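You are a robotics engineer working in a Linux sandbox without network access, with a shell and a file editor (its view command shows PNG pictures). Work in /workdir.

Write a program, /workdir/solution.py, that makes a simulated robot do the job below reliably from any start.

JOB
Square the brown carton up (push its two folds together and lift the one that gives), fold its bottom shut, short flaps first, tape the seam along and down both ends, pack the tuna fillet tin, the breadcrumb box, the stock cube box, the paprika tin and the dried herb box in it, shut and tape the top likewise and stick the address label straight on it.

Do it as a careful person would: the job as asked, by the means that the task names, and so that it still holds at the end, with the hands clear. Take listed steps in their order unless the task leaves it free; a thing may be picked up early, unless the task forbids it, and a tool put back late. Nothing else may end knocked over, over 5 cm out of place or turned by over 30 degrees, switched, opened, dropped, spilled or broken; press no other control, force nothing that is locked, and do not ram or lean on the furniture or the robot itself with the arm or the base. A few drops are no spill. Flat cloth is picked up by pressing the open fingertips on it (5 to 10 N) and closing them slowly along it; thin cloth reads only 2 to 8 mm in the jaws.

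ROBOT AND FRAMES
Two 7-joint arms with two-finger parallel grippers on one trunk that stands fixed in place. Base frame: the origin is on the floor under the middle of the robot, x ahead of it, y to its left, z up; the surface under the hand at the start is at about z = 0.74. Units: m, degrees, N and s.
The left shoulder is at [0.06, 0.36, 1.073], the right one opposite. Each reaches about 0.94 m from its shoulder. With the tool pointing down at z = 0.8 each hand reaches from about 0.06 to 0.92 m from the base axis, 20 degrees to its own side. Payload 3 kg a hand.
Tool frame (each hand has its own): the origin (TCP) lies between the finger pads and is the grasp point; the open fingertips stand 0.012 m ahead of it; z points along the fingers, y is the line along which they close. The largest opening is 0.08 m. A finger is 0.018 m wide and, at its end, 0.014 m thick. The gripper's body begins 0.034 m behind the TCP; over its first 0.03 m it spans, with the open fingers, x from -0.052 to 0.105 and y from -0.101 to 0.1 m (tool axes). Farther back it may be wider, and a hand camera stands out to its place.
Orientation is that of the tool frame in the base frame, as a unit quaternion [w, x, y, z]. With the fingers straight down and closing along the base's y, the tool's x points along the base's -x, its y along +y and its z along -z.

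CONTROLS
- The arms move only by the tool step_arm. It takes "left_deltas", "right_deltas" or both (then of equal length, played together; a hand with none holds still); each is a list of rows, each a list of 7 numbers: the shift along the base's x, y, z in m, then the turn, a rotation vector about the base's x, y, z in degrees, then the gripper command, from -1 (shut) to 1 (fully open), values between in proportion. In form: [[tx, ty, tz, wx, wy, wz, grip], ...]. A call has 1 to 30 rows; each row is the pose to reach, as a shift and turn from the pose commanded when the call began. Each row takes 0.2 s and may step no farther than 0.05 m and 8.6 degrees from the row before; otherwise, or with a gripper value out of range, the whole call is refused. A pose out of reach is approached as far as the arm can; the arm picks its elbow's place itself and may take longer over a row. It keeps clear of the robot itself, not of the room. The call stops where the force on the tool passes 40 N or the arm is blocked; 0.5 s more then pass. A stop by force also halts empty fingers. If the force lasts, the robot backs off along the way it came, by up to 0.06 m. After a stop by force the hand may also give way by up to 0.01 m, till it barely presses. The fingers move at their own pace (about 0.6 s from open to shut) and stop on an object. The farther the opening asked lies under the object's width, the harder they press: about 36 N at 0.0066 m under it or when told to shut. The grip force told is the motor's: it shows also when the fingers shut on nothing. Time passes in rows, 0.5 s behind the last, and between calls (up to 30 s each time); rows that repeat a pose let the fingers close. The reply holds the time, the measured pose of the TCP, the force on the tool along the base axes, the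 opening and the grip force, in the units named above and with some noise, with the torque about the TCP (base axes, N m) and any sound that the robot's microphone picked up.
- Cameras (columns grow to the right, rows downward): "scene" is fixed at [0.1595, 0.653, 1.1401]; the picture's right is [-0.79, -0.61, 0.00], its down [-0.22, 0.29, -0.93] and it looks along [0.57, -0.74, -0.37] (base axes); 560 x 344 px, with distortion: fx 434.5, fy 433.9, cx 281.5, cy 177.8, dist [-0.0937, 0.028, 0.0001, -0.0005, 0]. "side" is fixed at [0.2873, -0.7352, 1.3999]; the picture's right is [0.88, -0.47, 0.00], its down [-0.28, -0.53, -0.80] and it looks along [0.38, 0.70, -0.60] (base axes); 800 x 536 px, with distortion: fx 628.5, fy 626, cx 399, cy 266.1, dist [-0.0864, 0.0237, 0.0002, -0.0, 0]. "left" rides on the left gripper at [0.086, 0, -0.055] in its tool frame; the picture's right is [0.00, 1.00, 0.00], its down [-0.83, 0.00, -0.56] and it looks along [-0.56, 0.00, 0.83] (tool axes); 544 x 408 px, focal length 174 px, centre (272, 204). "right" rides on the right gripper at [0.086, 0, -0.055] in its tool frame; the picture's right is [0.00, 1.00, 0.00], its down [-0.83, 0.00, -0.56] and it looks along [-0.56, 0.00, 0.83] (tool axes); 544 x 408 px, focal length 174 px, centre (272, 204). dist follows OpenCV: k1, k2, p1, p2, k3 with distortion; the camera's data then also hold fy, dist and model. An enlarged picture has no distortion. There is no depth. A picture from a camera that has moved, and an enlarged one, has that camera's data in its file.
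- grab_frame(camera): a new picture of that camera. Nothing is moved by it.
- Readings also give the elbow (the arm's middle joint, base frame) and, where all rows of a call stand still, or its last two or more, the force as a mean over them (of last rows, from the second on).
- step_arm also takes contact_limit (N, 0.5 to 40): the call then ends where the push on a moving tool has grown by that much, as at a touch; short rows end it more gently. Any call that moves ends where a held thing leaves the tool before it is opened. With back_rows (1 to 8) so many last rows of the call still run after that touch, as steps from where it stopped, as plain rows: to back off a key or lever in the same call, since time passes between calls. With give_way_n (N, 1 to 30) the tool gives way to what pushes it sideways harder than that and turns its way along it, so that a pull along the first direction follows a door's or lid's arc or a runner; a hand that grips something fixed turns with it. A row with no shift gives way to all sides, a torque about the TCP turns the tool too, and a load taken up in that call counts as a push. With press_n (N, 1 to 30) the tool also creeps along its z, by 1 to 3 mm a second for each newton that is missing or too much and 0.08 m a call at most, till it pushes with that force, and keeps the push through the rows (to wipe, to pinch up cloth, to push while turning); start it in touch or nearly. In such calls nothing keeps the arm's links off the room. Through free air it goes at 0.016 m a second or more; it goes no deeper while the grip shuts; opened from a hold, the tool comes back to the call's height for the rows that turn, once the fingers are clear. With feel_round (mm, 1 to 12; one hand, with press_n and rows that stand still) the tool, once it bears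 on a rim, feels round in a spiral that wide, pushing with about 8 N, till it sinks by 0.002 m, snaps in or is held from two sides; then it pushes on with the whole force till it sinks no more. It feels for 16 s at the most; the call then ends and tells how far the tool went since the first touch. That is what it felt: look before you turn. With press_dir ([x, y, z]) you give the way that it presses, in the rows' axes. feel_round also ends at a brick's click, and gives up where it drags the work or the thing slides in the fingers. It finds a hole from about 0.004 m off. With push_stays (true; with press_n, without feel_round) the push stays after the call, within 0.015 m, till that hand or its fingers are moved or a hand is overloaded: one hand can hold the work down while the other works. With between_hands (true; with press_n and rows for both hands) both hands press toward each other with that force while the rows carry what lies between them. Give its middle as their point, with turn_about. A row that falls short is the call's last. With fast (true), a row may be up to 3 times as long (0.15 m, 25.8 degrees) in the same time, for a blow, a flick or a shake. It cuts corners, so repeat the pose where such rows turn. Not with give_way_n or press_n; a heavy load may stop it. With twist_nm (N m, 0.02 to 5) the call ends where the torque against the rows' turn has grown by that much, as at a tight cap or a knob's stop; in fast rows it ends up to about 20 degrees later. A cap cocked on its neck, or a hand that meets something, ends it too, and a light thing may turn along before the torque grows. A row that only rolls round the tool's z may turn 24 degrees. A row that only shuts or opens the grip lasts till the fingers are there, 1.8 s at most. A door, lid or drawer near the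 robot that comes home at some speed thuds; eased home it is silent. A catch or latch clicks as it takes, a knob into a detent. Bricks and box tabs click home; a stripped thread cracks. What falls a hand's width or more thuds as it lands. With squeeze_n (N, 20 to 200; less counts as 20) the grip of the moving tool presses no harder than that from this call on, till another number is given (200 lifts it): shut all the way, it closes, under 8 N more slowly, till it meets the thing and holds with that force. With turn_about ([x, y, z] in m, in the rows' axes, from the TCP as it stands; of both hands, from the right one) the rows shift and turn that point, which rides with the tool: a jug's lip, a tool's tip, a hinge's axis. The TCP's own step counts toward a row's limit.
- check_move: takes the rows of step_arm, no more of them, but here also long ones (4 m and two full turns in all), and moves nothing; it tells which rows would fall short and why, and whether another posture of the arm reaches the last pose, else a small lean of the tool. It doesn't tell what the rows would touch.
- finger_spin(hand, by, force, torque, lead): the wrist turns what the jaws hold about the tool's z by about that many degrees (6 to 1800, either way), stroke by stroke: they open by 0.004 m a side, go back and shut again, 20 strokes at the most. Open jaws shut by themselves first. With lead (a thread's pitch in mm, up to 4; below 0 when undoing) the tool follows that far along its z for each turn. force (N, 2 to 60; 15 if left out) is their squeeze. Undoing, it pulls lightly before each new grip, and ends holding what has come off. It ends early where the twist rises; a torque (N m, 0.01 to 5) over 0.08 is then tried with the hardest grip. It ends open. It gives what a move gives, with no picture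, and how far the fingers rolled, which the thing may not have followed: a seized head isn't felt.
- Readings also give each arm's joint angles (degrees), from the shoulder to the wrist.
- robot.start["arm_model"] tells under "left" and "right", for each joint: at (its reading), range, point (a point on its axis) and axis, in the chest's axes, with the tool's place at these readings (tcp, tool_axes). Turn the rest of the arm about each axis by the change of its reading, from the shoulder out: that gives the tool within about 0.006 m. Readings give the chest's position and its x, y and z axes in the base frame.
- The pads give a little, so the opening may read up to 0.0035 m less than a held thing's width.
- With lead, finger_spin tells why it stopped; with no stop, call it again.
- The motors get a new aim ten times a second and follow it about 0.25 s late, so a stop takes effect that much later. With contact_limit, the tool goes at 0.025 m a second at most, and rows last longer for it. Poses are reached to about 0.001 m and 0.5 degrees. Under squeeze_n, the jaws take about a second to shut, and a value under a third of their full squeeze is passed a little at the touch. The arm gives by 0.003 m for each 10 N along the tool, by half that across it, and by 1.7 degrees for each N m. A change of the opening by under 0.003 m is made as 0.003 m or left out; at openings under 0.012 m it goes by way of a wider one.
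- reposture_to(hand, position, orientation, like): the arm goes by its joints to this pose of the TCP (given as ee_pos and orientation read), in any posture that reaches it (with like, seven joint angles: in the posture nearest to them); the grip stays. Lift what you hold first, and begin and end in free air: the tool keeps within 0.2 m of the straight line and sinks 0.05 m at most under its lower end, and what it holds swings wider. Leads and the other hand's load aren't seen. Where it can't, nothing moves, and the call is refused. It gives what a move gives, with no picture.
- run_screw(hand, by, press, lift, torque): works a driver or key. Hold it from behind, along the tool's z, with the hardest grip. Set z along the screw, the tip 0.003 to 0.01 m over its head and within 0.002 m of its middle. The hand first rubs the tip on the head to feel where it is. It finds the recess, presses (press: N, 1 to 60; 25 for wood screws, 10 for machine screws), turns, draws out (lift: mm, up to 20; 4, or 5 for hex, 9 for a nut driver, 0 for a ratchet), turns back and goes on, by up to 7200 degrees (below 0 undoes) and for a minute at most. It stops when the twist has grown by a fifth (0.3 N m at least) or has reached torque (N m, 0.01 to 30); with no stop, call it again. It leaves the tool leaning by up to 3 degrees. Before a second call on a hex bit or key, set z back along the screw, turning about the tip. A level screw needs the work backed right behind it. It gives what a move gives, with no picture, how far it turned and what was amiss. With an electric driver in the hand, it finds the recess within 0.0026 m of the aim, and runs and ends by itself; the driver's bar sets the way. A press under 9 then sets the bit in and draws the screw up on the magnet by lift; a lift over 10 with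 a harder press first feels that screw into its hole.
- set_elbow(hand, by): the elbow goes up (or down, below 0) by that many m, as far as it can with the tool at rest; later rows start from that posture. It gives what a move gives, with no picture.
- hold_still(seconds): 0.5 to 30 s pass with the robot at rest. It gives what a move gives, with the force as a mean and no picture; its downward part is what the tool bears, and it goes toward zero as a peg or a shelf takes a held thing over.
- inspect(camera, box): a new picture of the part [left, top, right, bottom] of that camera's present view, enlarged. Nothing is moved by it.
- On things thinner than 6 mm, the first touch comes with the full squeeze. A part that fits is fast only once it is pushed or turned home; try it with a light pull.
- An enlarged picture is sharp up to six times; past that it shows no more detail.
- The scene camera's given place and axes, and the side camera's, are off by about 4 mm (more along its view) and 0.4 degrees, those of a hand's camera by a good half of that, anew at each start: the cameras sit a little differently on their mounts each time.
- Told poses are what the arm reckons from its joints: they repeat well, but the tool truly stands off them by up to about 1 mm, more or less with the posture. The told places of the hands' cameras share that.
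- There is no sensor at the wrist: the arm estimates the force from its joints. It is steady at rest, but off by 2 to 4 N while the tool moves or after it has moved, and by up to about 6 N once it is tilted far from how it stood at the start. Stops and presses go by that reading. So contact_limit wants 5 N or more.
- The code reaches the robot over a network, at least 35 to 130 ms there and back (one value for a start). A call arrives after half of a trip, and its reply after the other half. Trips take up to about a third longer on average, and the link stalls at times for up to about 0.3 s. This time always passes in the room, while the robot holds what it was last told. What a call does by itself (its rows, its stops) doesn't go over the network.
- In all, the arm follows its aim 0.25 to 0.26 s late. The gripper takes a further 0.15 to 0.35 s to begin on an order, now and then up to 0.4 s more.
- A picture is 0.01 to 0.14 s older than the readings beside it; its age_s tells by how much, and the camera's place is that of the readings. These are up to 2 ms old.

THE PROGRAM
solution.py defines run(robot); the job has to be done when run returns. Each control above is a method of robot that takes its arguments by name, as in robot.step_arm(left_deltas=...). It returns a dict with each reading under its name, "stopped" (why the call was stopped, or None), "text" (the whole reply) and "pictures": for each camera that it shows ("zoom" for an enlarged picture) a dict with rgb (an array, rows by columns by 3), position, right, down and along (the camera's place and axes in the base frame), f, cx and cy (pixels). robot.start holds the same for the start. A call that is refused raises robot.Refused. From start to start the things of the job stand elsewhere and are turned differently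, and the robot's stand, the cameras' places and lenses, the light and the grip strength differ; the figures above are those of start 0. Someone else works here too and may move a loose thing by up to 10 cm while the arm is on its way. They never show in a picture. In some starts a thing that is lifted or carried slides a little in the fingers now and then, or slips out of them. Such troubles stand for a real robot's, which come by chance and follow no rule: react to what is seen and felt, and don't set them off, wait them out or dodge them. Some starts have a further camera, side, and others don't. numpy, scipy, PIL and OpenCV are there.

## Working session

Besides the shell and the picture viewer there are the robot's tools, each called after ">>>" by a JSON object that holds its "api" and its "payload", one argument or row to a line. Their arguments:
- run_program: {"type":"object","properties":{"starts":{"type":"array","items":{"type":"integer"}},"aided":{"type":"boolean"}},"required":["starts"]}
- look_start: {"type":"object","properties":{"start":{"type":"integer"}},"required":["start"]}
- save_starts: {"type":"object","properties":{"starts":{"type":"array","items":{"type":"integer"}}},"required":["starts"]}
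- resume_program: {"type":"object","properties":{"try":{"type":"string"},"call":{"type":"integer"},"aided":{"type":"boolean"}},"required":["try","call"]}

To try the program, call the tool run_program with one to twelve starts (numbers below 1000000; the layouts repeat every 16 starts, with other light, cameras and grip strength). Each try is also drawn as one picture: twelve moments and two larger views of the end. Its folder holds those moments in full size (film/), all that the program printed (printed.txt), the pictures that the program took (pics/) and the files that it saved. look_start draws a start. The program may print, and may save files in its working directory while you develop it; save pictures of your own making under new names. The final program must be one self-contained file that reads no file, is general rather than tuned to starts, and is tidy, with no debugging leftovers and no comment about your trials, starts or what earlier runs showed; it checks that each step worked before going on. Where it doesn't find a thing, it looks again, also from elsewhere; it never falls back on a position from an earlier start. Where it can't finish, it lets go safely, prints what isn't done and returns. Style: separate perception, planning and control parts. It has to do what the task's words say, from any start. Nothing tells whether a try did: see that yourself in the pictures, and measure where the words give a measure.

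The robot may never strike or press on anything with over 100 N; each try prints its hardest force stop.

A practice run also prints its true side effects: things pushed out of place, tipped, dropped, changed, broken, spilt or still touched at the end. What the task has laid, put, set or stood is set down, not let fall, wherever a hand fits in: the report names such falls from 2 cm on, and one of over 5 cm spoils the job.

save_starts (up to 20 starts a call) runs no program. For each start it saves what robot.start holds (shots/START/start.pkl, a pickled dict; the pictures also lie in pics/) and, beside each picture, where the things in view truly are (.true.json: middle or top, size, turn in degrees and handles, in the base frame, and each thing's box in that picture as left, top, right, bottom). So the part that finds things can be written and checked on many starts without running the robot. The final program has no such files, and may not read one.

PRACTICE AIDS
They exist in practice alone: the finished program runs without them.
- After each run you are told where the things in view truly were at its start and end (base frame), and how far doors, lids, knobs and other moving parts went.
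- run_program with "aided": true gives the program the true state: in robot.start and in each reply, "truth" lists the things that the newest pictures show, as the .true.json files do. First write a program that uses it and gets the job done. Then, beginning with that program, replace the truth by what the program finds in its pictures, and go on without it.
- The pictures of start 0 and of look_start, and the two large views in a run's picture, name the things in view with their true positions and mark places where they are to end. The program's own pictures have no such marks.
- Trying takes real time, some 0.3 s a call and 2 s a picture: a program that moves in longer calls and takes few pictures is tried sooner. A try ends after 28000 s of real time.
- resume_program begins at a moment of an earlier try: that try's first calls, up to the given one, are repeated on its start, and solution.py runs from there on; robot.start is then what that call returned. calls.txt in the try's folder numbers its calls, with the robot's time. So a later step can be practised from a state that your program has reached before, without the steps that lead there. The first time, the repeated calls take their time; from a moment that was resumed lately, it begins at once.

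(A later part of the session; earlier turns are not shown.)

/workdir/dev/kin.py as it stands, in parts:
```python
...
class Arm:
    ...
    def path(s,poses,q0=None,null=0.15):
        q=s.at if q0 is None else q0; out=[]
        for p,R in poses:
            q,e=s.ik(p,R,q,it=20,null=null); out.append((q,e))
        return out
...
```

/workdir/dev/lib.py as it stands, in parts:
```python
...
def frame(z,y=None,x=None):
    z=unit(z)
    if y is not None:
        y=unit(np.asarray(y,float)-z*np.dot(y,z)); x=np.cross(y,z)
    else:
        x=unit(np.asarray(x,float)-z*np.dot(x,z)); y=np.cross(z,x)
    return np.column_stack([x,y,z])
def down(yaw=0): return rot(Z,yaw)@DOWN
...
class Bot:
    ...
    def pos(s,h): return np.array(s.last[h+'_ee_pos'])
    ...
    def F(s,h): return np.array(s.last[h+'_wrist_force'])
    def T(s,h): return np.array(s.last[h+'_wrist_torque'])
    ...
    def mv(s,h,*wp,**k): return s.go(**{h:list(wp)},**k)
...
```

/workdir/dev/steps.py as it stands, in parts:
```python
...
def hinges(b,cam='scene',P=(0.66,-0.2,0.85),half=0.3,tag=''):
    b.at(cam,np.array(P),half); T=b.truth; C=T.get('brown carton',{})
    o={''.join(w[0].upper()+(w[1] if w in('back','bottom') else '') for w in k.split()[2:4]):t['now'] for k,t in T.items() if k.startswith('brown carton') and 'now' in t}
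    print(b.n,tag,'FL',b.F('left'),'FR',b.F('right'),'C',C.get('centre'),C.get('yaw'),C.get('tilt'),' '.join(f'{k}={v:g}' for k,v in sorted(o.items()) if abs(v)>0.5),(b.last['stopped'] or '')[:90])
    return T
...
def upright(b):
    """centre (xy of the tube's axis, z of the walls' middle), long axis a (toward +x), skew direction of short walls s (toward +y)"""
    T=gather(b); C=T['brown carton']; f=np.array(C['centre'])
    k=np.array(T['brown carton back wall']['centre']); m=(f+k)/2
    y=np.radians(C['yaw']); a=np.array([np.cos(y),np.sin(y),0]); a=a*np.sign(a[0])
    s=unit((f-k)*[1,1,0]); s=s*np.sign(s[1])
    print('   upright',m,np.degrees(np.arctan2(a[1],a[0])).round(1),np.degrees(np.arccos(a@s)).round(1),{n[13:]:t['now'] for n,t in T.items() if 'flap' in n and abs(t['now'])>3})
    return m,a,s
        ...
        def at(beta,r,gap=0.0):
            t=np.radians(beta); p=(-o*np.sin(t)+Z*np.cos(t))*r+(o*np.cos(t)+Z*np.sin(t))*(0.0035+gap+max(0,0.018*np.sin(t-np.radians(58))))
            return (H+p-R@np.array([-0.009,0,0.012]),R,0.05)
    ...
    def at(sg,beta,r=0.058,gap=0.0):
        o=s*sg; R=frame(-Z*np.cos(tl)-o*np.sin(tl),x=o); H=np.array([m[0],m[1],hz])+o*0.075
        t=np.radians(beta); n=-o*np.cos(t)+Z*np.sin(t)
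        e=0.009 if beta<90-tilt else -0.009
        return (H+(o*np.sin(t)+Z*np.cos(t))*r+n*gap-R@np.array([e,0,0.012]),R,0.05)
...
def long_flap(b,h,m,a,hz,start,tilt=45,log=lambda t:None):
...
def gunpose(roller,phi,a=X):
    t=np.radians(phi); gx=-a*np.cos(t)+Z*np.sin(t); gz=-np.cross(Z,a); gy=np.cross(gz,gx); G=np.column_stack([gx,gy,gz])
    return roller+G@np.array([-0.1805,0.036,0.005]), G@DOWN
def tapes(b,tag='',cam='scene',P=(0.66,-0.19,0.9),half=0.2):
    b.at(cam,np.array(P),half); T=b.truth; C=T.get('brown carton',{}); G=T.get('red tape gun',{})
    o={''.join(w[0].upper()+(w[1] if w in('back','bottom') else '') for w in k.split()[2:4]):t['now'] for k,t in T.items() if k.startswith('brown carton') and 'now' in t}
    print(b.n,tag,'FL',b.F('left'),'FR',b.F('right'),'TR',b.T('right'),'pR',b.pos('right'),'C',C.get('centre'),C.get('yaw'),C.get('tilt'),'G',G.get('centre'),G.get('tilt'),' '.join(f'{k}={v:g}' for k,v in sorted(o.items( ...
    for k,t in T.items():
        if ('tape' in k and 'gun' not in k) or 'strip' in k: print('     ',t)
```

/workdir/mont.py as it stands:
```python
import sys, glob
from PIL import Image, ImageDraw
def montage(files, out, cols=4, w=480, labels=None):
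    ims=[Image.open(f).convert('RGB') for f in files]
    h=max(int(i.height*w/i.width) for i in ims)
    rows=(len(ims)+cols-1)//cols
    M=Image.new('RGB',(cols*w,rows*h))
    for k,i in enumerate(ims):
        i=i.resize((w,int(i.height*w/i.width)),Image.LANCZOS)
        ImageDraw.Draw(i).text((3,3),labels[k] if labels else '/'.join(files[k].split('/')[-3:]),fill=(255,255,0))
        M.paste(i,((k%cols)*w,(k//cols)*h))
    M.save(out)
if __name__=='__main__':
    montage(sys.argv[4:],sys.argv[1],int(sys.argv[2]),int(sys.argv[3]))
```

>>> {"api": "resume_program", "payload": {
  "try": "032_start0",
  "call": 15,
  "aided": true
}}

```text
start 0: the program ran to its end; ended at 53 s after 25 calls; force stops 0; side effects: rk carton left is still touched; rk carton left bottom is still touched; rk gun is still touched; picture: runs/033_start0/film.png
truly, at the start (base frame, m): brown carton middle [0.739, -0.123, 0.744], turned -105.0 degrees; tuna fillet tin middle [0.571, 0.208, 0.753], turned 135.0 degrees; brown carton inside top [0.701, -0.113, 0.82], turned -105.0 degrees; breadcrumb box middle [0.733, 0.211, 0.756], turned 93.0 degrees; stock cube box middle [0.557, 0.097, 0.752], turned -92.0 degrees; paprika tin middle [0.637, 0.083, 0.755], turned -93.0 degrees; dried herb box middle [0.75, 0.07, 0.753], turned -89.0 degrees; address label middle [0.843, 0.168, 0.815], turned -107.0 degrees; brown carton back bottom flap middle [0.621, -0.247, 0.753], turned to 0.0 degrees (shut 90.0, open 0.0); brown carton right bottom flap middle [0.616, -0.282, 0.746], turned to -0.0 degrees (shut 90.0, open 0.0); brown carton front bottom flap middle [0.658, -0.102, 0.744], turned to 0.0 degrees (shut 90.0, open 0.0); slim hot pepper tuna can middle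 [0.605, 0.363, 0.768], turned -65.0 degrees; brown carton left bottom flap middle [0.671, -0.069, 0.75], turned to 0.0 degrees (shut 90.0, open 0.0); brown carton back wall middle [0.702, -0.268, 0.753], turned to 178.0 degrees (shut 90.0, open 0.0); brown carton right wall middle [0.693, -0.302, 0.746], turned to 2.0 degrees (shut 90.0, open 0.0); slim sweet corn tuna can middle [0.605, 0.445, 0.768], turned -125.0 degrees
truly, at the end (base frame, m): brown carton middle [0.633, -0.128, 0.744], turned -91.0 degrees; tuna fillet tin middle [0.571, 0.208, 0.753], turned 135.0 degrees; brown carton inside top [0.593, -0.128, 0.82], turned -91.0 degrees; breadcrumb box middle [0.733, 0.211, 0.756], turned 93.0 degrees; stock cube box middle [0.557, 0.097, 0.752], turned -92.0 degrees; paprika tin middle [0.637, 0.083, 0.755], turned -93.0 degrees; dried herb box middle [0.75, 0.07, 0.753], turned -89.0 degrees; address label middle [0.843, 0.168, 0.815], turned -107.0 degrees; brown carton left wall middle [0.633, -0.093, 0.75], turned to 2.0 degrees (shut 90.0, open 0.0); brown carton left bottom flap middle [0.553, -0.092, 0.75], turned to 0.3 degrees (shut 90.0, open 0.0); red tape gun middle [0.736, -0.258, 0.885], turned 180.0 degrees; brown carton front bottom flap middle [0.549, -0.127, 0.744], turned to 0.0 degrees (shut 90.0, open 0.0); brown carton left top flap middle [0.713, -0.094, 0.75], turned to 0.0 degrees (shut 90.0, open 0.0); brown carton front top flap middle [0.717, -0.129, 0.744], turned to 0.1 degrees (shut 90.0, open 0.0); brown carton back top flap middle [0.715, -0.279, 0.753], turned to 0.4 degrees (shut 90.0, open 0.0); brown carton right top flap middle [0.71, -0.314, 0.746], turned to 0.0 degrees (shut 90.0, open 0.0)
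truly, parts that move: brown carton back bottom flap turns from 90 (shut) to 0 (open) degrees: 0 at the start, 0 to 0 on the way, 0 at the end; brown carton right bottom flap turns from 90 (shut) to 0 (open) degrees: -0 at the start, -0 to -0 on the way, -0 at the end; brown carton front bottom flap turns from 90 (shut) to 0 (open) degrees: 0 at the start, 0 to 0.1 on the way, 0 at the end; brown carton left bottom flap turns from 90 (shut) to 0 (open) degrees: 0 at the start, 0 to 0.3 on the way, 0.3 at the end; brown carton back wall turns from 90 (shut) to 0 (open) degrees: 178 at the start, 178 to 178 on the way, 178 at the end; brown carton right wall turns from 90 (shut) to 0 (open) degrees: 2 at the start, 2 to 2 on the way, 2 at the end; brown carton left wall turns from 90 (shut) to 0 (open) degrees: 2 at the start, 2 to 2 on the way, 2 at the end; brown carton back top flap turns from 90 (shut) to 0 (open) degrees: 0 at the start, 0 to 0.5 on the way, 0.4 at the end
above FL [-3.1  1.5  5.6] FR [-0.5  1.9 -5.1] [ 0.13  0.   -0.25] [ 0.7499 -0.255   0.9566] [0.77, -0.259, 0.921] 0.022 ['red tape gun'] None []
-0.002 FL [-2.9  1.4  5.5] FR [-0.3  2.6 -3.2] [-0.07 -0.02 -0.18] [ 0.7503 -0.2545  0.9495] [0.771, -0.258, 0.914] 0.022 ['red tape gun'] None []
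-0.005 FL [-2.6  1.3  5.3] FR [1.1 3.4 1.6] [-0.03  0.03 -0.07] [ 0.7501 -0.2544  0.9473] [0.771, -0.258, 0.911] 0.022 ['red tape gun'] None []
moved FL [-2.5  1.3  5.2] FR [2.3 2.8 2.7] [-0.08 -0.03 -0.05] [ 0.72   -0.2545  0.9474] [0.74, -0.258, 0.912] 0.022 ['red tape gun'] None []
-0.008 FL [-2.4  1.2  4.9] FR [2.3 2.4 7. ] [-0.13  0.02 -0.05] [ 0.72   -0.2543  0.9473] [0.74, -0.258, 0.912] 0.022 ['red tape gun'] None []
moved FL [-2.3  1.1  5. ] FR [2.7 2.3 9.3] [-0.13 -0.01 -0.12] [ 0.6907 -0.2542  0.9477] [0.711, -0.258, 0.912] 0.022 ['red tape gun'] None []
-75 FL [-2.7  1.3  5.3] FR [-2.4  2.2 -3.1] [ 0.19  0.19 -0.41] [ 0.7514 -0.2548  0.9306] [0.758, -0.259, 0.89] 0.022 ['red tape gun'] None []
moved FL [-2.7  1.3  5.3] FR [ 2.1  1.7 -4. ] [0.33 0.24 0.02] [ 0.7213 -0.2546  0.9306] [0.728, -0.258, 0.89] 0.022 ['red tape gun'] None []
-55 FL [-2.3  1.   5.1] FR [-2.4  1.9 -1.6] [ 0.07  0.64 -0.13] [ 0.7725 -0.2547  0.8937] [0.765, -0.258, 0.853] 0.022 ['red tape gun'] None []
moved FL [-2.3  1.   5.2] FR [2.6 4.  0.2] [ 0.35  0.55 -0.16] [ 0.7432 -0.2544  0.8942] [0.736, -0.258, 0.853] 0.022 ['red tape gun'] None []
lift FL [-2.5  1.1  5.3] FR [-1.2  2.6 -6.6] [ 0.13 -0.19 -0.39] [ 0.7432 -0.2543  0.9254] [0.736, -0.258, 0.885] 0.022 ['red tape gun'] None []
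t: 52.5
left_ee_pos: [0.6003, -0.0601, 0.7654]
left_orientation: [0.156, 0.69, 0.69, -0.155]
left_wrist_force: [-2.5, 1.1, 5.3]
left_mean force: [-2.45, 1.12, 5.35]
left_wrist_torque: [-0.29, -0.25, 0.15]
left_opening: 0.0799
left_grasp_force: 0.1
left_joint angles: [5.4, 53.0, 31.6, 103.6, -5.4, 17.1, -61.6]
left_elbow: [0.349, 0.2891, 1.2069]
right_ee_pos: [0.7432, -0.2543, 0.9254]
right_orientation: [-0.626, 0.628, 0.326, 0.328]
right_wrist_force: [-1.2, 2.6, -6.6]
right_mean force: [-0.88, 2.68, -6.6]
right_wrist_torque: [0.13, -0.19, -0.39]
right_opening: 0.022
right_grasp_force: 35.9
right_joint angles: [-20.4, 53.0, 15.5, 83.7, 73.8, 88.7, 80.5]
right_elbow: [0.349, -0.4438, 1.1999]
right joints allow a turn about the tool's z of: [30.0, -290.0]
chest position: [-0.0002, 0.0, 1.073]
chest axes: [[1.0, 0.0, 0.0001], [0.0, 1.0, 0.0], [-0.0001, 0.0, 1.0]]
```

```bash
cd /workdir; python mont.py v/a.png 3 600 $(ls runs/033_start0/pics/*zoom.png | tail -12)
```

```text
(no output)
```

View /workdir/v/a.png

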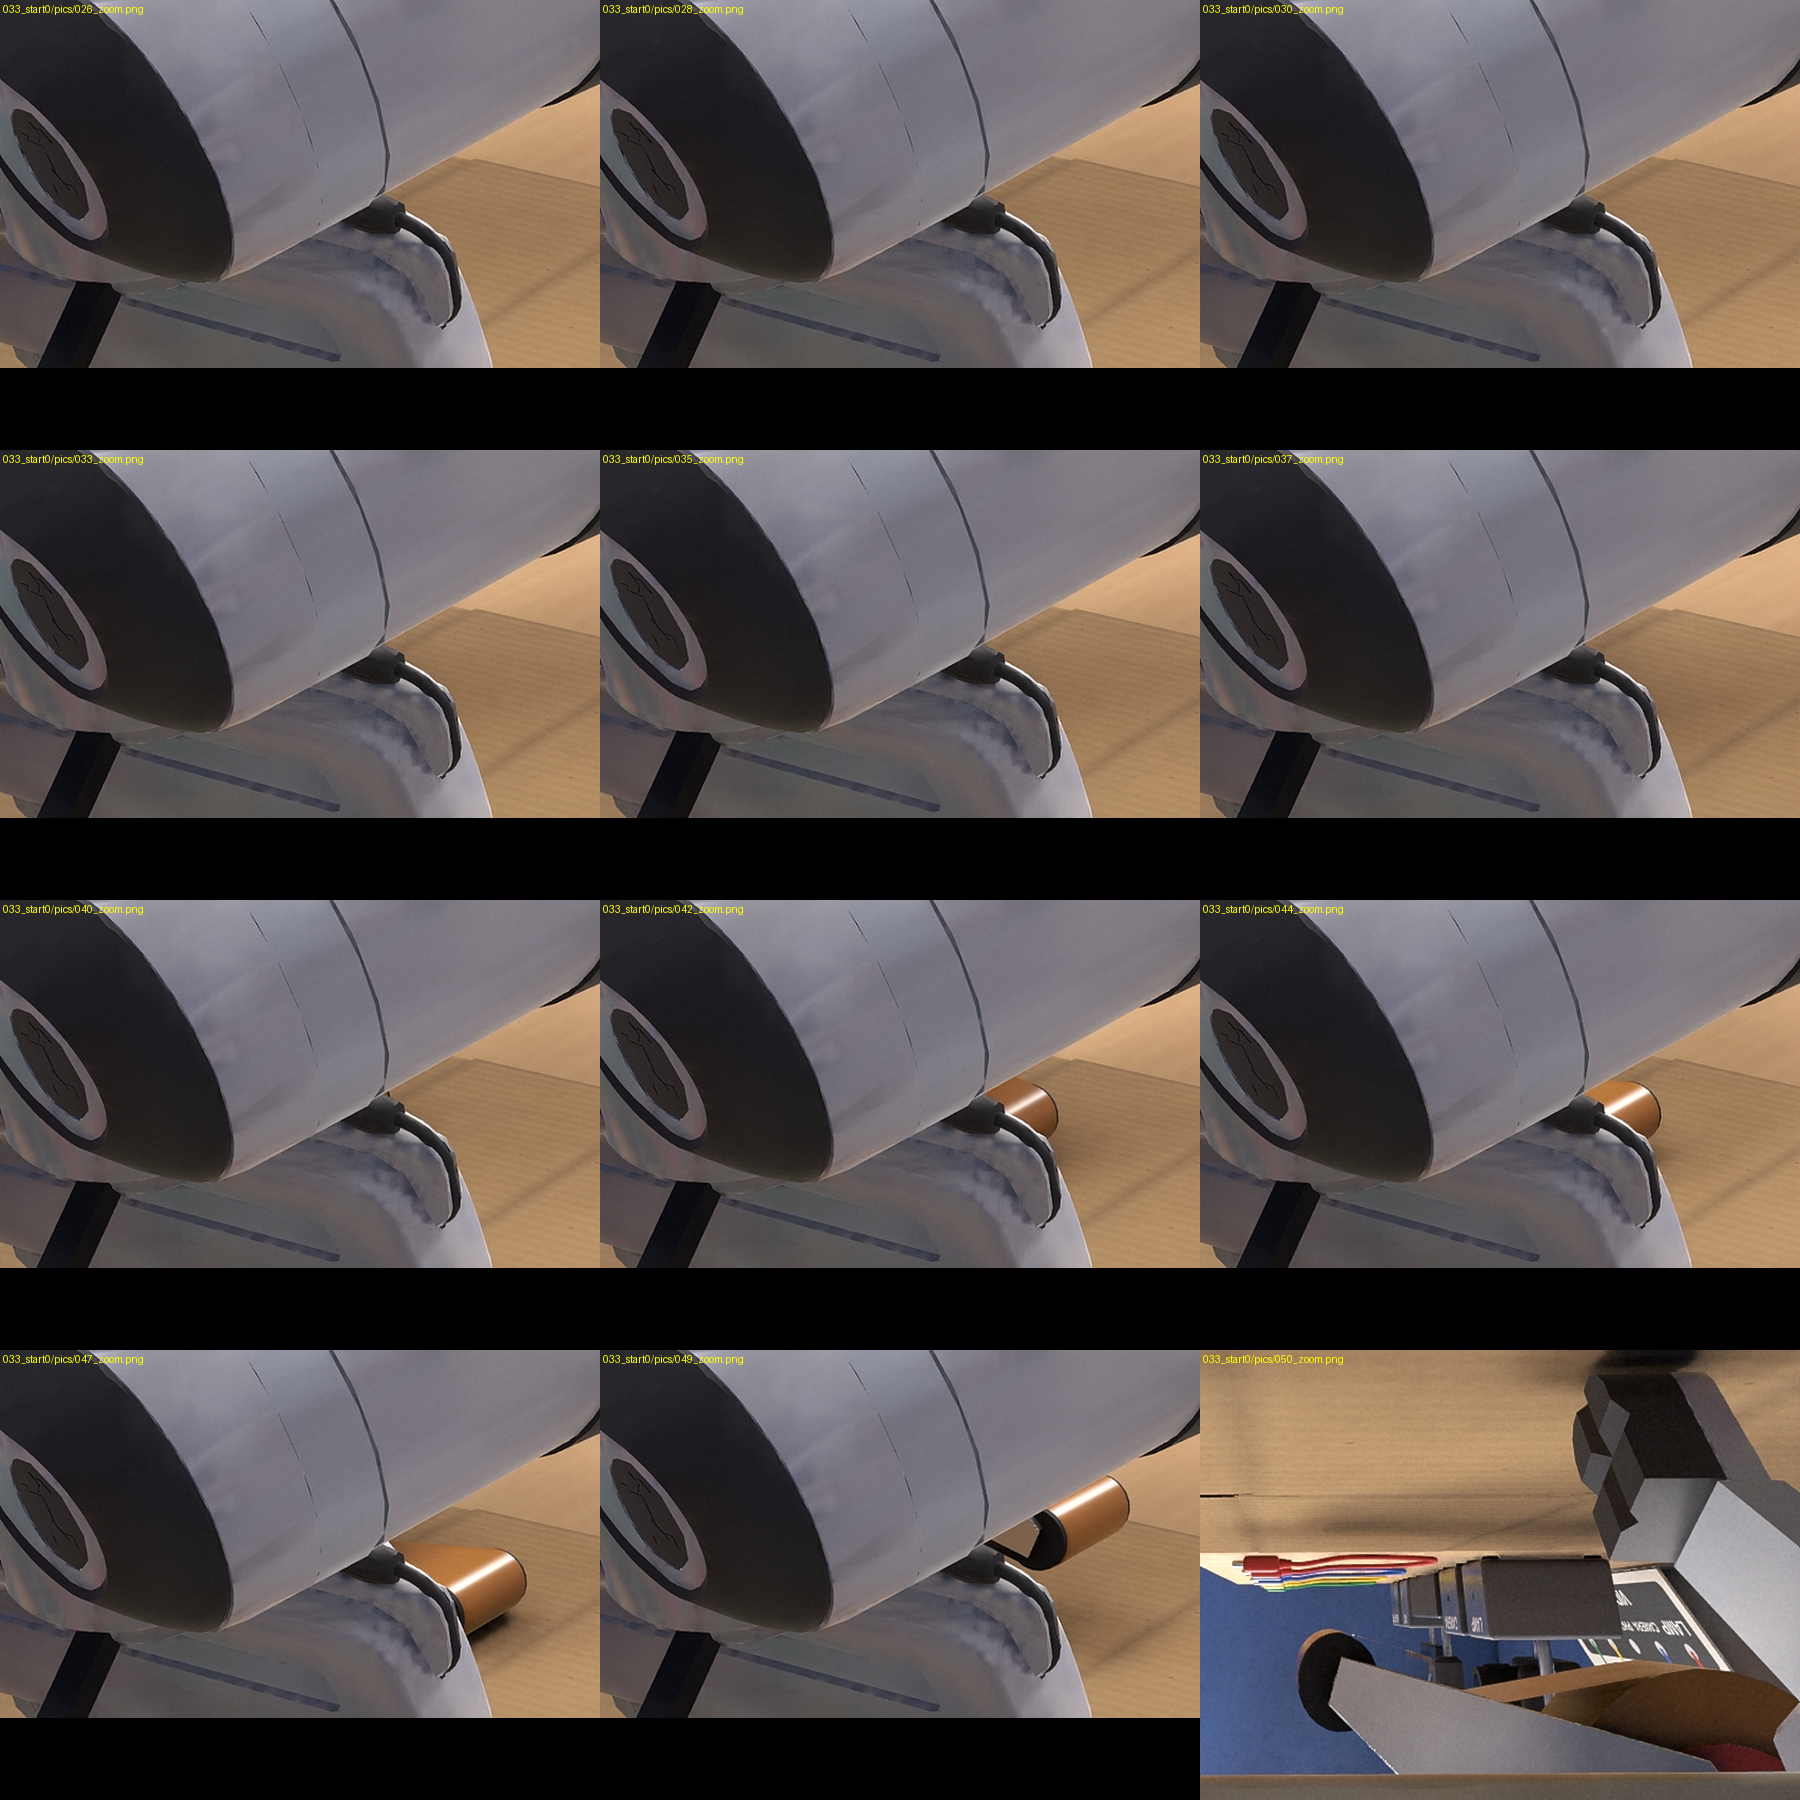

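```bash
cd /workdir; cat > solution.py <<'EOF'
import sys; sys.path.insert(0,'/workdir/dev')
from steps import *
def run(robot):
    b=Bot(robot); b.verbose=False
    R=frame(-Z*0.9-Y*0.43,x=Y)
    b.mv('left',(np.array([0.69,-0.06,0.78]),R,0.08)); b.mv('left',(np.array([0.69,-0.06,0.762]),),v=0.004,hold=2)
    def log(t):
        b.at('left',(0.69,-0.25,0.77),0.08); G=b.truth.get('red tape gun',{})
        print(t,'FL',b.F('left'),'FR',b.F('right'),b.T('right'),b.pos('right'),G.get('centre'),b.last['right_opening'],[k for k in b.truth if 'tape' in k],b.last['stopped'],[l for l in b.last['text'].split('\n') if 'sound' in l.lower() or 'hear' in l.lower()])
    g=lambda x,z,phi=-135:gunpose(np.array([x,-0.25,0.7665+z]),phi)
    b.mv('right',g(0.74,0.008),hold=2); log('above')
    for z in(-0.002,-0.005,-0.008):
        b.mv('right',g(0.74,z),v=0.002,hold=3); log(z)
    b.mv('right',g(0.71,z),v=0.005,hold=2); log('moved')
    z=-0.012
    b.mv('right',g(0.71,z),v=0.002,hold=3); log(z)
    b.mv('right',g(0.68,z),v=0.005,hold=2); log('moved')
    b.mv('right',g(0.68,-0.01,-155),w=3,hold=2); log('-155')
    b.mv('right',g(0.65,-0.01,-155),v=0.005,hold=2); log('moved')
    b.mv('right',g(0.65,0.02,-155),v=0.005,hold=2); log('lift')
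EOF
```

```text
(no output)
```

>>> {"api": "resume_program", "payload": {
  "try": "032_start0",
  "call": 15,
  "aided": true
}}

```text
start 0: the program ran to its end; ended at 50 s after 22 calls; force stops 0; side effects: rk carton left is still touched; rk carton left top is still touched; rk gun is still touched; picture: runs/034_start0/film.png
truly, at the start (base frame, m): brown carton middle [0.739, -0.123, 0.744], turned -105.0 degrees; tuna fillet tin middle [0.571, 0.208, 0.753], turned 135.0 degrees; brown carton inside top [0.701, -0.113, 0.82], turned -105.0 degrees; breadcrumb box middle [0.733, 0.211, 0.756], turned 93.0 degrees; stock cube box middle [0.557, 0.097, 0.752], turned -92.0 degrees; paprika tin middle [0.637, 0.083, 0.755], turned -93.0 degrees; dried herb box middle [0.75, 0.07, 0.753], turned -89.0 degrees; address label middle [0.843, 0.168, 0.815], turned -107.0 degrees; brown carton back bottom flap middle [0.621, -0.247, 0.753], turned to 0.0 degrees (shut 90.0, open 0.0); brown carton right bottom flap middle [0.616, -0.282, 0.746], turned to -0.0 degrees (shut 90.0, open 0.0); brown carton front bottom flap middle [0.658, -0.102, 0.744], turned to 0.0 degrees (shut 90.0, open 0.0); slim hot pepper tuna can middle [0.605, 0.363, 0.768], turned -65.0 degrees; brown carton left bottom flap middle [0.671, -0.069, 0.75], turned to 0.0 degrees (shut 90.0, open 0.0); brown carton back wall middle [0.702, -0.268, 0.753], turned to 178.0 degrees (shut 90.0, open 0.0); brown carton right wall middle [0.693, -0.302, 0.746], turned to 2.0 degrees (shut 90.0, open 0.0); slim sweet corn tuna can middle [0.605, 0.445, 0.768], turned -125.0 degrees
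truly, at the end (base frame, m): brown carton middle [0.632, -0.128, 0.744], turned -91.0 degrees; tuna fillet tin middle [0.571, 0.208, 0.753], turned 135.0 degrees; brown carton inside top [0.593, -0.128, 0.82], turned -91.0 degrees; breadcrumb box middle [0.733, 0.211, 0.756], turned 93.0 degrees; stock cube box middle [0.557, 0.097, 0.752], turned -92.0 degrees; paprika tin middle [0.637, 0.083, 0.755], turned -93.0 degrees; dried herb box middle [0.75, 0.07, 0.753], turned -89.0 degrees; address label middle [0.843, 0.168, 0.815], turned -107.0 degrees; brown carton left top flap middle [0.713, -0.094, 0.75], turned to 0.3 degrees (shut 90.0, open 0.0); red tape gun middle [0.542, -0.258, 0.895], turned 0.0 degrees; brown carton left wall middle [0.633, -0.093, 0.75], turned to 2.0 degrees (shut 90.0, open 0.0); brown carton front top flap middle [0.716, -0.129, 0.744], turned to 0.0 degrees (shut 90.0, open 0.0); brown carton left bottom flap middle [0.553, -0.092, 0.75], turned to 0.0 degrees (shut 90.0, open 0.0); brown carton back bottom flap middle [0.547, -0.277, 0.753], turned to 0.0 degrees (shut 90.0, open 0.0); brown carton front bottom flap middle [0.549, -0.127, 0.744], turned to 0.1 degrees (shut 90.0, open 0.0); brown carton right bottom flap middle [0.551, -0.312, 0.746], turned to -0.0 degrees (shut 90.0, open 0.0)
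truly, parts that move: brown carton back bottom flap turns from 90 (shut) to 0 (open) degrees: 0 at the start, 0 to 0 on the way, 0 at the end; brown carton right bottom flap turns from 90 (shut) to 0 (open) degrees: -0 at the start, -0 to -0 on the way, -0 at the end; brown carton front bottom flap turns from 90 (shut) to 0 (open) degrees: 0 at the start, 0 to 0.1 on the way, 0.1 at the end; brown carton left bottom flap turns from 90 (shut) to 0 (open) degrees: 0 at the start, 0 to 0 on the way, 0 at the end; brown carton back wall turns from 90 (shut) to 0 (open) degrees: 178 at the start, 178 to 178 on the way, 178 at the end; brown carton right wall turns from 90 (shut) to 0 (open) degrees: 2 at the start, 2 to 2 on the way, 2 at the end; brown carton left top flap turns from 90 (shut) to 0 (open) degrees: 0 at the start, 0 to 0.3 on the way, 0.3 at the end; brown carton left wall turns from 90 (shut) to 0 (open) degrees: 2 at the start, 2 to 2 on the way, 2 at the end
above FL [-1.3  0.4  4.7] FR [ 0.5  2.2 -5.5] [ 0.13  0.13 -0.19] [ 0.6374 -0.2549  0.9274] [0.676, -0.259, 0.913] 0.022 ['red tape gun'] None []
-0.002 FL [-1.6  0.7  5. ] FR [-0.7  2.8 -2.5] [-0.19  0.13 -0.32] [ 0.6377 -0.2551  0.9181] [0.676, -0.258, 0.904] 0.022 ['red tape gun'] None []
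-0.005 FL [-1.4  0.7  4.9] FR [-1.3  3.8 -1. ] [-0.12 -0.06 -0.42] [ 0.6376 -0.255   0.9158] [0.676, -0.258, 0.901] 0.022 ['red tape gun'] None []
-0.008 FL [-1.   0.4  4.7] FR [-1.3  3.6  4.1] [-0.19 -0.43 -0.34] [ 0.6377 -0.2545  0.9141] [0.676, -0.258, 0.9] 0.022 ['red tape gun'] None []
moved FL [-1.1  0.5  4.6] FR [2.2 2.2 2. ] [-0.02 -0.68 -0.06] [ 0.6077 -0.2544  0.9134] [0.646, -0.258, 0.9] 0.022 ['red tape gun'] None []
-0.012 FL [-0.7  0.2  4.4] FR [-0.7  1.7  8.6] [-0.15 -1.1  -0.14] [ 0.608  -0.2539  0.9116] [0.647, -0.257, 0.899] 0.022 ['red tape gun'] None []
moved FL [-1.1  0.4  4.7] FR [1.9 2.8 4.4] [ 0.02 -1.04 -0.05] [ 0.579  -0.2542  0.911 ] [0.618, -0.258, 0.899] 0.022 ['red tape gun'] None []
-155 FL [-1.4  0.6  4.8] FR [0.8 2.2 0. ] [ 0.01 -0.42 -0.21] [ 0.5316 -0.2548  0.8669] [0.572, -0.258, 0.868] 0.022 ['red tape gun'] None []
moved FL [-1.3  0.5  4.8] FR [1.1 2.5 0.7] [ 0.17 -0.75 -0.03] [ 0.5018 -0.2546  0.8663] [0.542, -0.258, 0.868] 0.022 ['red tape gun'] None []
lift FL [-1.8  0.7  5. ] FR [ 0.   2.1 -7.7] [ 0.35  0.14 -0.2 ] [ 0.5013 -0.2543  0.8956] [0.542, -0.258, 0.895] 0.022 ['red tape gun'] None []
```

```bash
cd /workdir; python - <<'EOF'
import glob
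from PIL import Image
for i,f in enumerate(sorted(glob.glob('runs/034_start0/pics/*zoom.png'))[-9:]): Image.open(f).rotate(180).save(f'v/r{i}.png')
EOF
python mont.py v/a.png 3 560 v/r?.png
```

```text
(no output)
```

View /workdir/v/a.png

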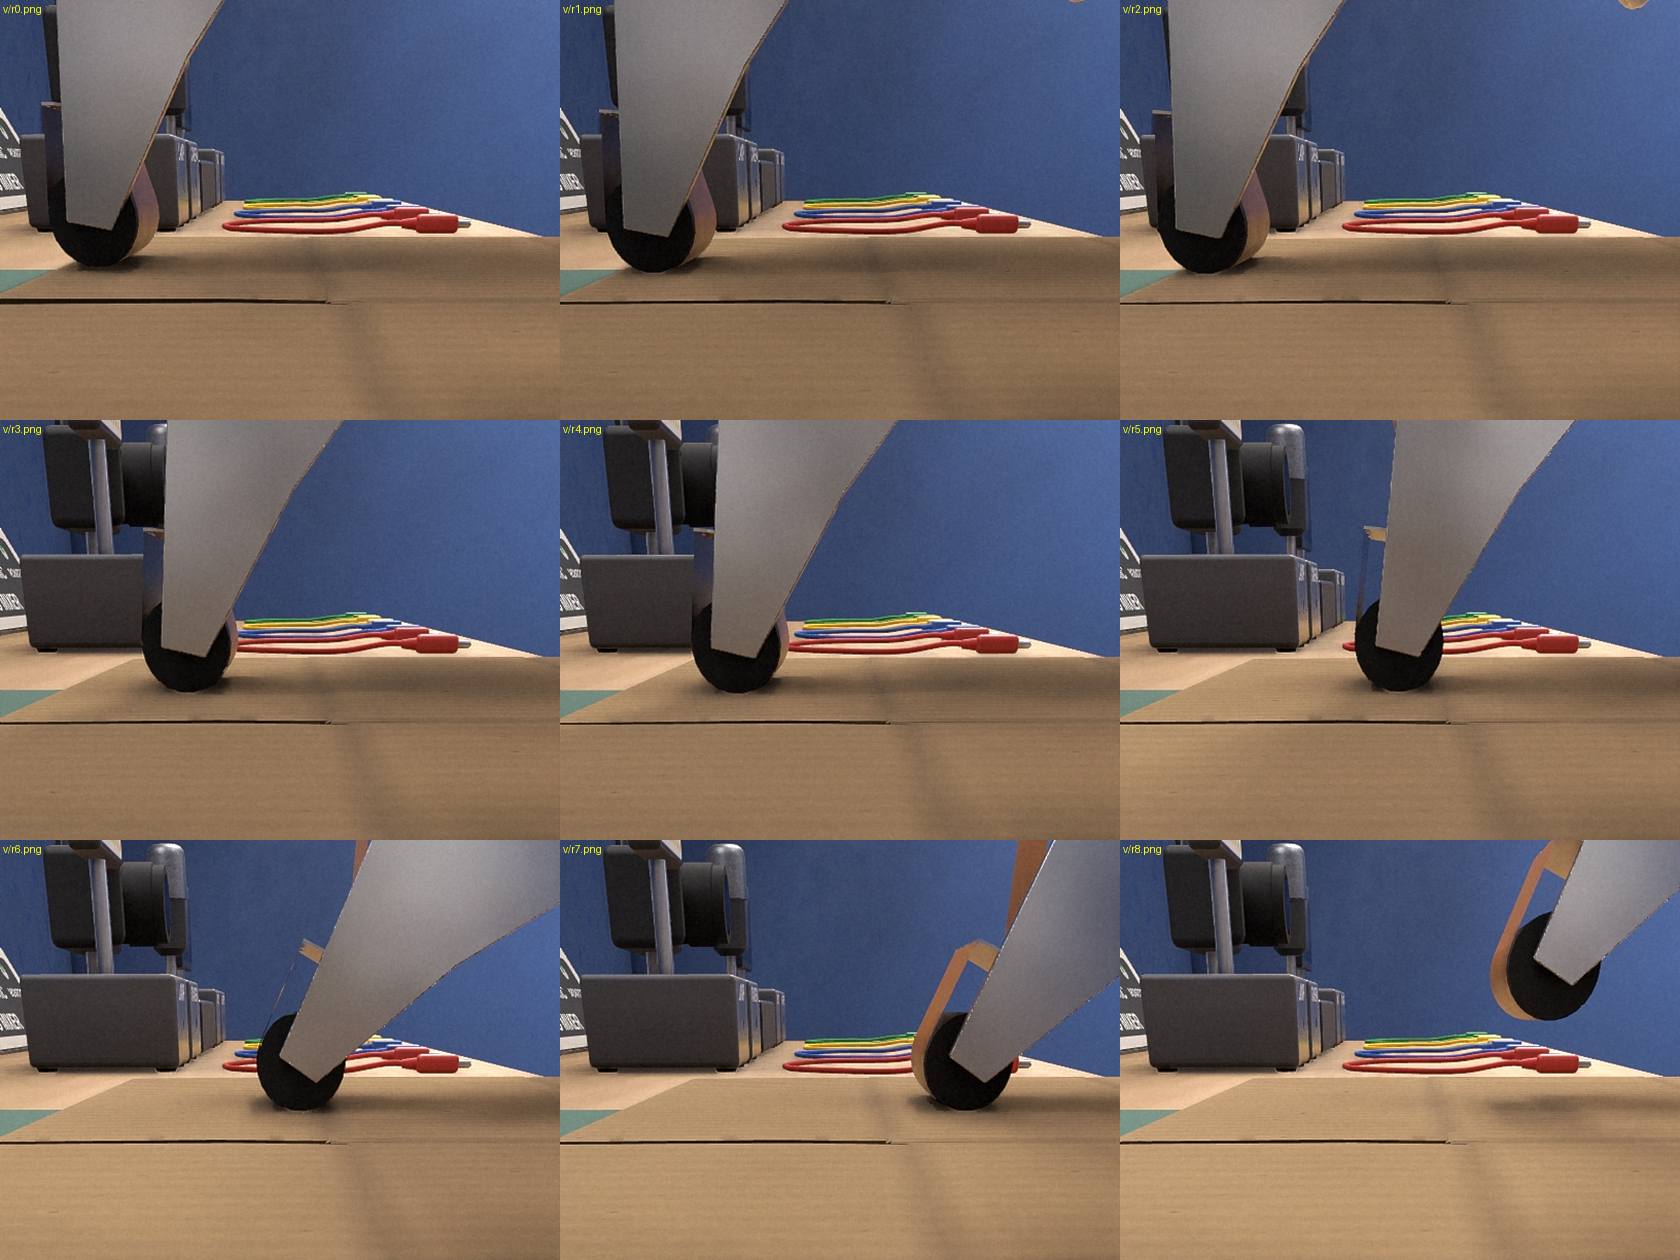

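```bash
cd /workdir
cat runs/028_start0/calls.txt | tail -32 | tr '\n' ';'; cut -c1-200 runs/028_start0/printed.txt
```

```text
49 95.2 s inspect;50 95.2 s inspect;51 95.3 s inspect;52 97.5 s step_arm;53 104.1 s step_arm;54 106.1 s step_arm;55 106.1 s inspect;56 108.7 s step_arm;57 109.9 s step_arm;58 109.9 s inspect;59 110.0 s inspect;60 110.1 s inspect;61 111.7 s step_arm;62 113.6 s step_arm;63 113.7 s inspect;64 117.2 s step_arm;65 120.0 s step_arm;66 120.1 s inspect;67 122.9 s step_arm;68 123.0 s inspect;69 125.1 s step_arm;70 125.2 s inspect;71 128.0 s step_arm;72 130.8 s step_arm;73 130.8 s inspect;74 133.6 s step_arm;75 133.7 s inspect;76 135.3 s step_arm;77 136.4 s step_arm;78 136.5 s inspect;79 136.6 s inspect;80 136.6 s inspect;   upright [ 0.663  -0.1715  0.863 ] 6.0 78.0 {}
   upright [ 0.6625 -0.1725  0.863 ] 5.0 80.1 {'back bottom flap': -44.7, 'front bottom flap': -44.0}
14 125 FL [-1.4  0.5 -1.4] FR [-0.1  1.3  3.9] C [0.668, -0.108, 0.863] -180.0 90 BaBo=-44.6 BaT=1 BaW=92.7 FBo=-43.8 RBo=117.7 RW=87.3 
17 up FL [-2.2  0.  -0.7] FR [-0.5  0.6 -0.9] C [0.667, -0.108, 0.863] -180.0 90 BaBo=-44.5 BaW=92.6 FBo=-43.8 LW=87.4 RBo=61.2 RW=87.4 
   upright [ 0.664  -0.1845  0.863 ] 0.0 87.8 {'right bottom flap': 61.2, 'front bottom flap': -43.8, 'back bottom flap': -44.5}
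23 125 FL [-1.9 -1.4 -0.2] FR [-1.3 -0.1  4.7] C [0.666, -0.108, 0.863] -179.0 90 BaBo=-44.5 BaW=92.6 FBo=-43.7 FT=0.8 LBo=117.4 LW=87.4 RBo=76.7 
26 up FL [-1.1 -1.  -0.5] FR [-0.8  0.5 -0.7] C [0.666, -0.108, 0.863] -179.0 90 BaBo=-44.5 BaW=92.6 FBo=-43.7 LBo=60.9 LW=87.4 RBo=61.2 RW=87.4 
   upright [ 0.6635 -0.185   0.863 ] 1.0 87.1 {'left bottom flap': 60.9, 'front bottom flap': -43.7, 'back bottom flap': -44.5, 'right bottom flap': 61.2}
31 held FL [-0.6  0.1 -0.2] FR [ 0.3 -0.6  3.8] C [0.664, -0.108, 0.863] -179.0 90 BaBo=-44.5 BaT=1.1 BaW=92.6 FBo=-43.7 LBo=89.6 LW=87.4 RBo=89.6 RW=87.4 
34 30 FL [-1.6  0.7  0.5] FR [ 0.8 -1.7  2.9] C [0.663, -0.112, 0.864] -179.0 90 BaBo=-44.4 BaT=2.2 BaW=92.6 FBo=26.4 LBo=89.7 LW=87.4 RBo=89.8 RW=87.4 
36 90 FL [-2.1  3.7  5.8] FR [ 0.8 -1.5  2.7] C [0.664, -0.116, 0.863] -179.0 90 BaBo=-44.4 BaT=5.1 BaW=92.6 FBo=82.2 LBo=89.7 LW=87.4 RBo=89.7 RW=87.4 
38 out FL [-1.5  1.6  5. ] FR [-1.   0.7  0. ] C [0.664, -0.117, 0.863] -179.0 90 BaBo=-44.4 BaW=92.6 FBo=82.6 FT=-1 LBo=89.5 LW=87.4 RBo=88.9 RW=87.4 
41 30 FL [-0.8  1.7  3.8] FR [-0.4 -3.8 -0.7] C [0.664, -0.115, 0.863] -179.0 90 BaBo=35 BaW=92.6 FBo=84 LBo=89.5 LW=87.4 RBo=89 RW=87.4 
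43 90 FL [-0.5  1.7  3.9] FR [ 0.9 -2.9  6.1] C [0.664, -0.111, 0.863] -179.0 90 BaBo=86.3 BaW=92.5 FBo=84.7 FT=3.9 LBo=89.6 LW=87.5 RBo=89.6 RW=87.5 
46 free FL [-1.9 -1.6 -1. ] FR [-1.   0.2 -1. ] C [0.663, -0.113, 0.863] -179.0 90 BaBo=40.8 BaW=92.4 FBo=47.3 LBo=88.6 LW=87.6 RBo=88.4 RW=87.6 
   upright [ 0.662 -0.19   0.863] 1.0 88.3 {'back bottom flap': 40.8, 'front bottom flap': 47.3, 'right bottom flap': 88.4, 'left bottom flap': 88.6}
```

```bash
cd /workdir; cat >> dev/steps.py <<'EOF'
def close_hold(b,m,a,hz,start,xl,xr,log=lambda t:None):
    s=np.cross(Z,a); P=np.array([m[0],m[1],hz+0.012])-s*0.04; R=frame(-Z,x=-s)
    b.mv('right',(P+Z*0.1,R,0.08),(P+Z*0.04,)); b.mv('right',(P-Z*0.001,),v=0.008,hold=1); log('held')
    atl=long_flap(b,'left',m,a,hz,start,45,log)
    b.mv('right',(P+Z*0.12,),(P+Z*0.12-s*0.15,)); log('out')
    atr=long_flap(b,'right',m+a*xr,a,hz,start,45,log)
    b.mv('right',atr(96,0.06),v=0.004)
    b.mv('left',*[atl(t,0.06) for t in(75,60,45,30)],v=0.015)
    P=np.array([m[0],m[1],hz+0.0035+0.012])+a*xl; yaw=np.degrees(np.arctan2(a[1],a[0]))
    b.mv('left',(b.cmd['left'][0]+s*0.05+Z*0.06+a*xl*1.3,),(P+Z*0.09+s*0.1+a*xl*0.3,down(yaw),0.04),(P+Z*0.07+s*0.01,)); log('over')
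    b.mv('left',(P+Z*0.02,),(P-Z*0.006,),v=0.006,hold=1); log('both')
    b.mv('right',(b.cmd['right'][0]-s*0.08+Z*0.08,)); log('free')
def getgun(b):
    g=np.array([0.70,-0.551,0.766])
    b.mv('right',(g+Z*0.22+Y*0.1,down(0),0.05),(g+Z*0.15,),(g+Z*0.04,)); b.mv('right',(g,),v=0.01,hold=1)
    b.mv('right',(None,None,0.0),hold=5)
    b.mv('right',(g+Z*0.25,))
EOF
cat > solution.py <<'EOF'
import sys; sys.path.insert(0,'/workdir/dev')
from steps import *
def run(robot):
    b=Bot(robot); b.verbose=False; log=lambda t: hinges(b,tag=t)
    m,a,s=upright(b)
    close_hold(b,m,a,m[2]+0.0455,-42,0.088,-0.065,log)
    getgun(b)
    b.mv('right',gunpose(np.array([0.59,-0.36,0.95]),-135),hold=2)
    m,a,s=upright(b); top=m[2]+0.049; c=np.array([m[0],m[1],top])
    log=lambda t: tapes(b,t,P=(0.58,-0.19,0.92),half=0.1)
    g=lambda x,z,phi=-135:gunpose(c+a*x+Z*(0.012+z),phi,a)
    b.mv('right',g(-0.06,0.025),g(-0.06,0.008),hold=2); log('above')
    for z in(-0.002,-0.005,-0.008):
        b.mv('right',g(-0.06,z),v=0.002,hold=3); log(z)
    b.mv('right',g(-0.08,z),v=0.005,hold=2); log('moved')
    b.mv('right',g(-0.105,z),v=0.005,hold=2); log('moved')
EOF
```

```text
(no output)
```

>>> {"api": "resume_program", "payload": {
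  "try": "028_start0",
  "call": 60,
  "aided": true
}}

```text
start 0: the program crashed; ended at 158 s after 32 calls; force stops 0; side effects: rk gun is still touched; picture: runs/035_start0/film.png
truly, at the start (base frame, m): brown carton middle [0.739, -0.123, 0.744], turned -105.0 degrees; tuna fillet tin middle [0.571, 0.208, 0.753], turned 135.0 degrees; brown carton inside top [0.701, -0.113, 0.82], turned -105.0 degrees; breadcrumb box middle [0.733, 0.211, 0.756], turned 93.0 degrees; stock cube box middle [0.557, 0.097, 0.752], turned -92.0 degrees; paprika tin middle [0.637, 0.083, 0.755], turned -93.0 degrees; dried herb box middle [0.75, 0.07, 0.753], turned -89.0 degrees; address label middle [0.843, 0.168, 0.815], turned -107.0 degrees; brown carton back bottom flap middle [0.621, -0.247, 0.753], turned to 0.0 degrees (shut 90.0, open 0.0); brown carton right bottom flap middle [0.616, -0.282, 0.746], turned to -0.0 degrees (shut 90.0, open 0.0); brown carton front bottom flap middle [0.658, -0.102, 0.744], turned to 0.0 degrees (shut 90.0, open 0.0); slim hot pepper tuna can middle [0.605, 0.363, 0.768], turned -65.0 degrees; brown carton left bottom flap middle [0.671, -0.069, 0.75], turned to 0.0 degrees (shut 90.0, open 0.0); brown carton back wall middle [0.702, -0.268, 0.753], turned to 178.0 degrees (shut 90.0, open 0.0); brown carton right wall middle [0.693, -0.302, 0.746], turned to 2.0 degrees (shut 90.0, open 0.0); slim sweet corn tuna can middle [0.605, 0.445, 0.768], turned -125.0 degrees
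truly, at the end (base frame, m): brown carton middle [0.659, -0.124, 0.863], turned -179.0 degrees; tuna fillet tin middle [0.571, 0.208, 0.753], turned 135.0 degrees; breadcrumb box middle [0.733, 0.211, 0.756], turned 93.0 degrees; stock cube box middle [0.557, 0.097, 0.752], turned -92.0 degrees; paprika tin middle [0.637, 0.083, 0.755], turned -93.0 degrees; dried herb box middle [0.75, 0.07, 0.753], turned -89.0 degrees; address label middle [0.843, 0.168, 0.815], turned -107.0 degrees; red tape gun middle [0.527, -0.369, 1.088], turned 0.0 degrees; brown carton front bottom flap middle [0.66, -0.153, 0.934], turned to 49.0 degrees (shut 90.0, open 0.0); brown carton left bottom flap middle [0.731, -0.198, 0.906], turned to 88.7 degrees (shut 90.0, open 0.0); brown carton left wall middle [0.769, -0.199, 0.863], turned to 87.4 degrees (shut 90.0, open 0.0); brown carton back bottom flap middle [0.655, -0.248, 0.933], turned to 52.0 degrees (shut 90.0, open 0.0); brown carton right bottom flap middle [0.584, -0.204, 0.906], turned to 88.7 degrees (shut 90.0, open 0.0); brown carton front top flap middle [0.659, -0.125, 0.78], turned to 0.9 degrees (shut 90.0, open 0.0); brown carton back wall middle [0.655, -0.278, 0.863], turned to 92.6 degrees (shut 90.0, open 0.0); brown carton right wall middle [0.545, -0.203, 0.863], turned to 87.4 degrees (shut 90.0, open 0.0)
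truly, parts that move: brown carton back bottom flap turns from 90 (shut) to 0 (open) degrees: 0 at the start, -89.4 to 90.3 on the way, 52 at the end; brown carton right bottom flap turns from 90 (shut) to 0 (open) degrees: -0 at the start, -0 to 117.7 on the way, 88.7 at the end; brown carton front bottom flap turns from 90 (shut) to 0 (open) degrees: 0 at the start, -87.7 to 86 on the way, 49 at the end; brown carton left bottom flap turns from 90 (shut) to 0 (open) degrees: 0 at the start, 0 to 117.4 on the way, 88.7 at the end; brown carton back wall turns from 90 (shut) to 0 (open) degrees: 178 at the start, 92.5 to 178 on the way, 92.6 at the end; brown carton right wall turns from 90 (shut) to 0 (open) degrees: 2 at the start, 2 to 87.5 on the way, 87.4 at the end; brown carton left wall turns from 90 (shut) to 0 (open) degrees: 77.6 at the start, 77.6 to 87.5 on the way, 87.4 at the end; brown carton back top flap turns from 90 (shut) to 0 (open) degrees: 0.1 at the start, -2.1 to 4.9 on the way, 1.7 at the end
   upright [ 0.6635 -0.185   0.863 ] 1.0 87.1 {'left bottom flap': 60.9, 'front bottom flap': -43.7, 'back bottom flap': -44.5, 'right bottom flap': 61.2}
5 held FL [-0.6  0.4 -0.9] FR [0.5 0.5 2.9] C [0.661, -0.109, 0.864] -180.0 90 BaBo=-44.4 BaT=1.4 BaW=92.6 FBo=-43.7 LBo=89.5 LW=87.4 RBo=89.6 RW=87.4 
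8 30 FL [-1.6  0.9  1. ] FR [ 1.9 -0.9  2.4] C [0.662, -0.111, 0.863] -180.0 90 BaBo=-44.4 BaT=2.4 BaW=92.6 FBo=26.3 LBo=89.4 LW=87.4 RBo=89.5 RW=87.4 
10 90 FL [-3.6  2.8  6.4] FR [ 1.1 -1.1  2. ] C [0.662, -0.115, 0.863] -180.0 90 BaBo=-44.4 BaT=4.9 BaW=92.6 FBo=83.8 LBo=89.5 LW=87.4 RBo=89.5 RW=87.4 
12 out FL [-2.1  1.6  6.5] FR [ 0.1  1.3 -1. ] C [0.662, -0.116, 0.863] -180.0 90 BaBo=-44.4 BaW=92.6 FBo=84.4 FT=-1.1 LBo=89.6 LW=87.4 RBo=89.1 RW=87.4 
15 30 FL [-2.6  1.6  4.4] FR [ 1.  -3.6 -0.5] C [0.663, -0.115, 0.863] -180.0 90 BaBo=32.9 BaW=92.6 FBo=85.9 LBo=89.6 LW=87.4 RBo=89.2 RW=87.4 
17 90 FL [-1.7  1.3  4.3] FR [ 0.2 -2.6  4.8] C [0.663, -0.111, 0.863] 180.0 90 BaBo=85.6 BaW=92.5 FBo=85.9 FT=3.4 LBo=89.6 LW=87.5 RBo=89.6 RW=87.5 
   SHORT 20 ['left hand out of reach, approached as far as the arm can: row 15 (row 15: the arm is stretched; short by 0.002 m and 6.0 degrees)'] [[31.3, 65.5, -4.1, 26.3, 9.9, 76.1, 6.8]]
21 over FL [-1.9 -0.8 -0.7] FR [ 1.  -2.   8.7] C [0.662, -0.109, 0.863] 180.0 90 BaBo=90.3 BaT=-2.1 BaW=92.6 FBo=49.3 LBo=90 RBo=90 RW=87.4 short
   SHORT 22 ['left hand out of reach, approached as far as the arm can: row 3 (row 3: the arm is stretched; short by 0.007 m and 0.0 degrees)'] [[31.8, 68.6, -4.3, 21.8, 10.0, 77.3, 7.5]]
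23 both FL [-1.4  0.2  0.5] FR [ 1.2 -2.1  8.3] C [0.662, -0.109, 0.863] 180.0 90 BaBo=90.3 BaT=-2.1 BaW=92.6 FBo=49.3 LBo=90 RBo=90 RW=87.4 short
25 free FL [-1.2 -0.3 -0.9] FR [-0.4  3.6 -0.6] C [0.659, -0.124, 0.863] -179.0 90 BaBo=52 BaT=1.7 BaW=92.6 FBo=49 LBo=88.7 LW=87.4 RBo=88.7 RW=87.4 
Traceback (most recent call last):
  File "solution.py", line 9, in run
    m,a,s=upright(b); top=m[2]+0.049; c=np.array([m[0],m[1],top])
          ~~~~~~~^^^
  File "/workdir/dev/steps.py", line 71, in upright
    k=np.array(T['brown carton back wall']['centre']); m=(f+k)/2
               ~^^^^^^^^^^^^^^^^^^^^^^^^^^
KeyError: 'brown carton back wall'
```

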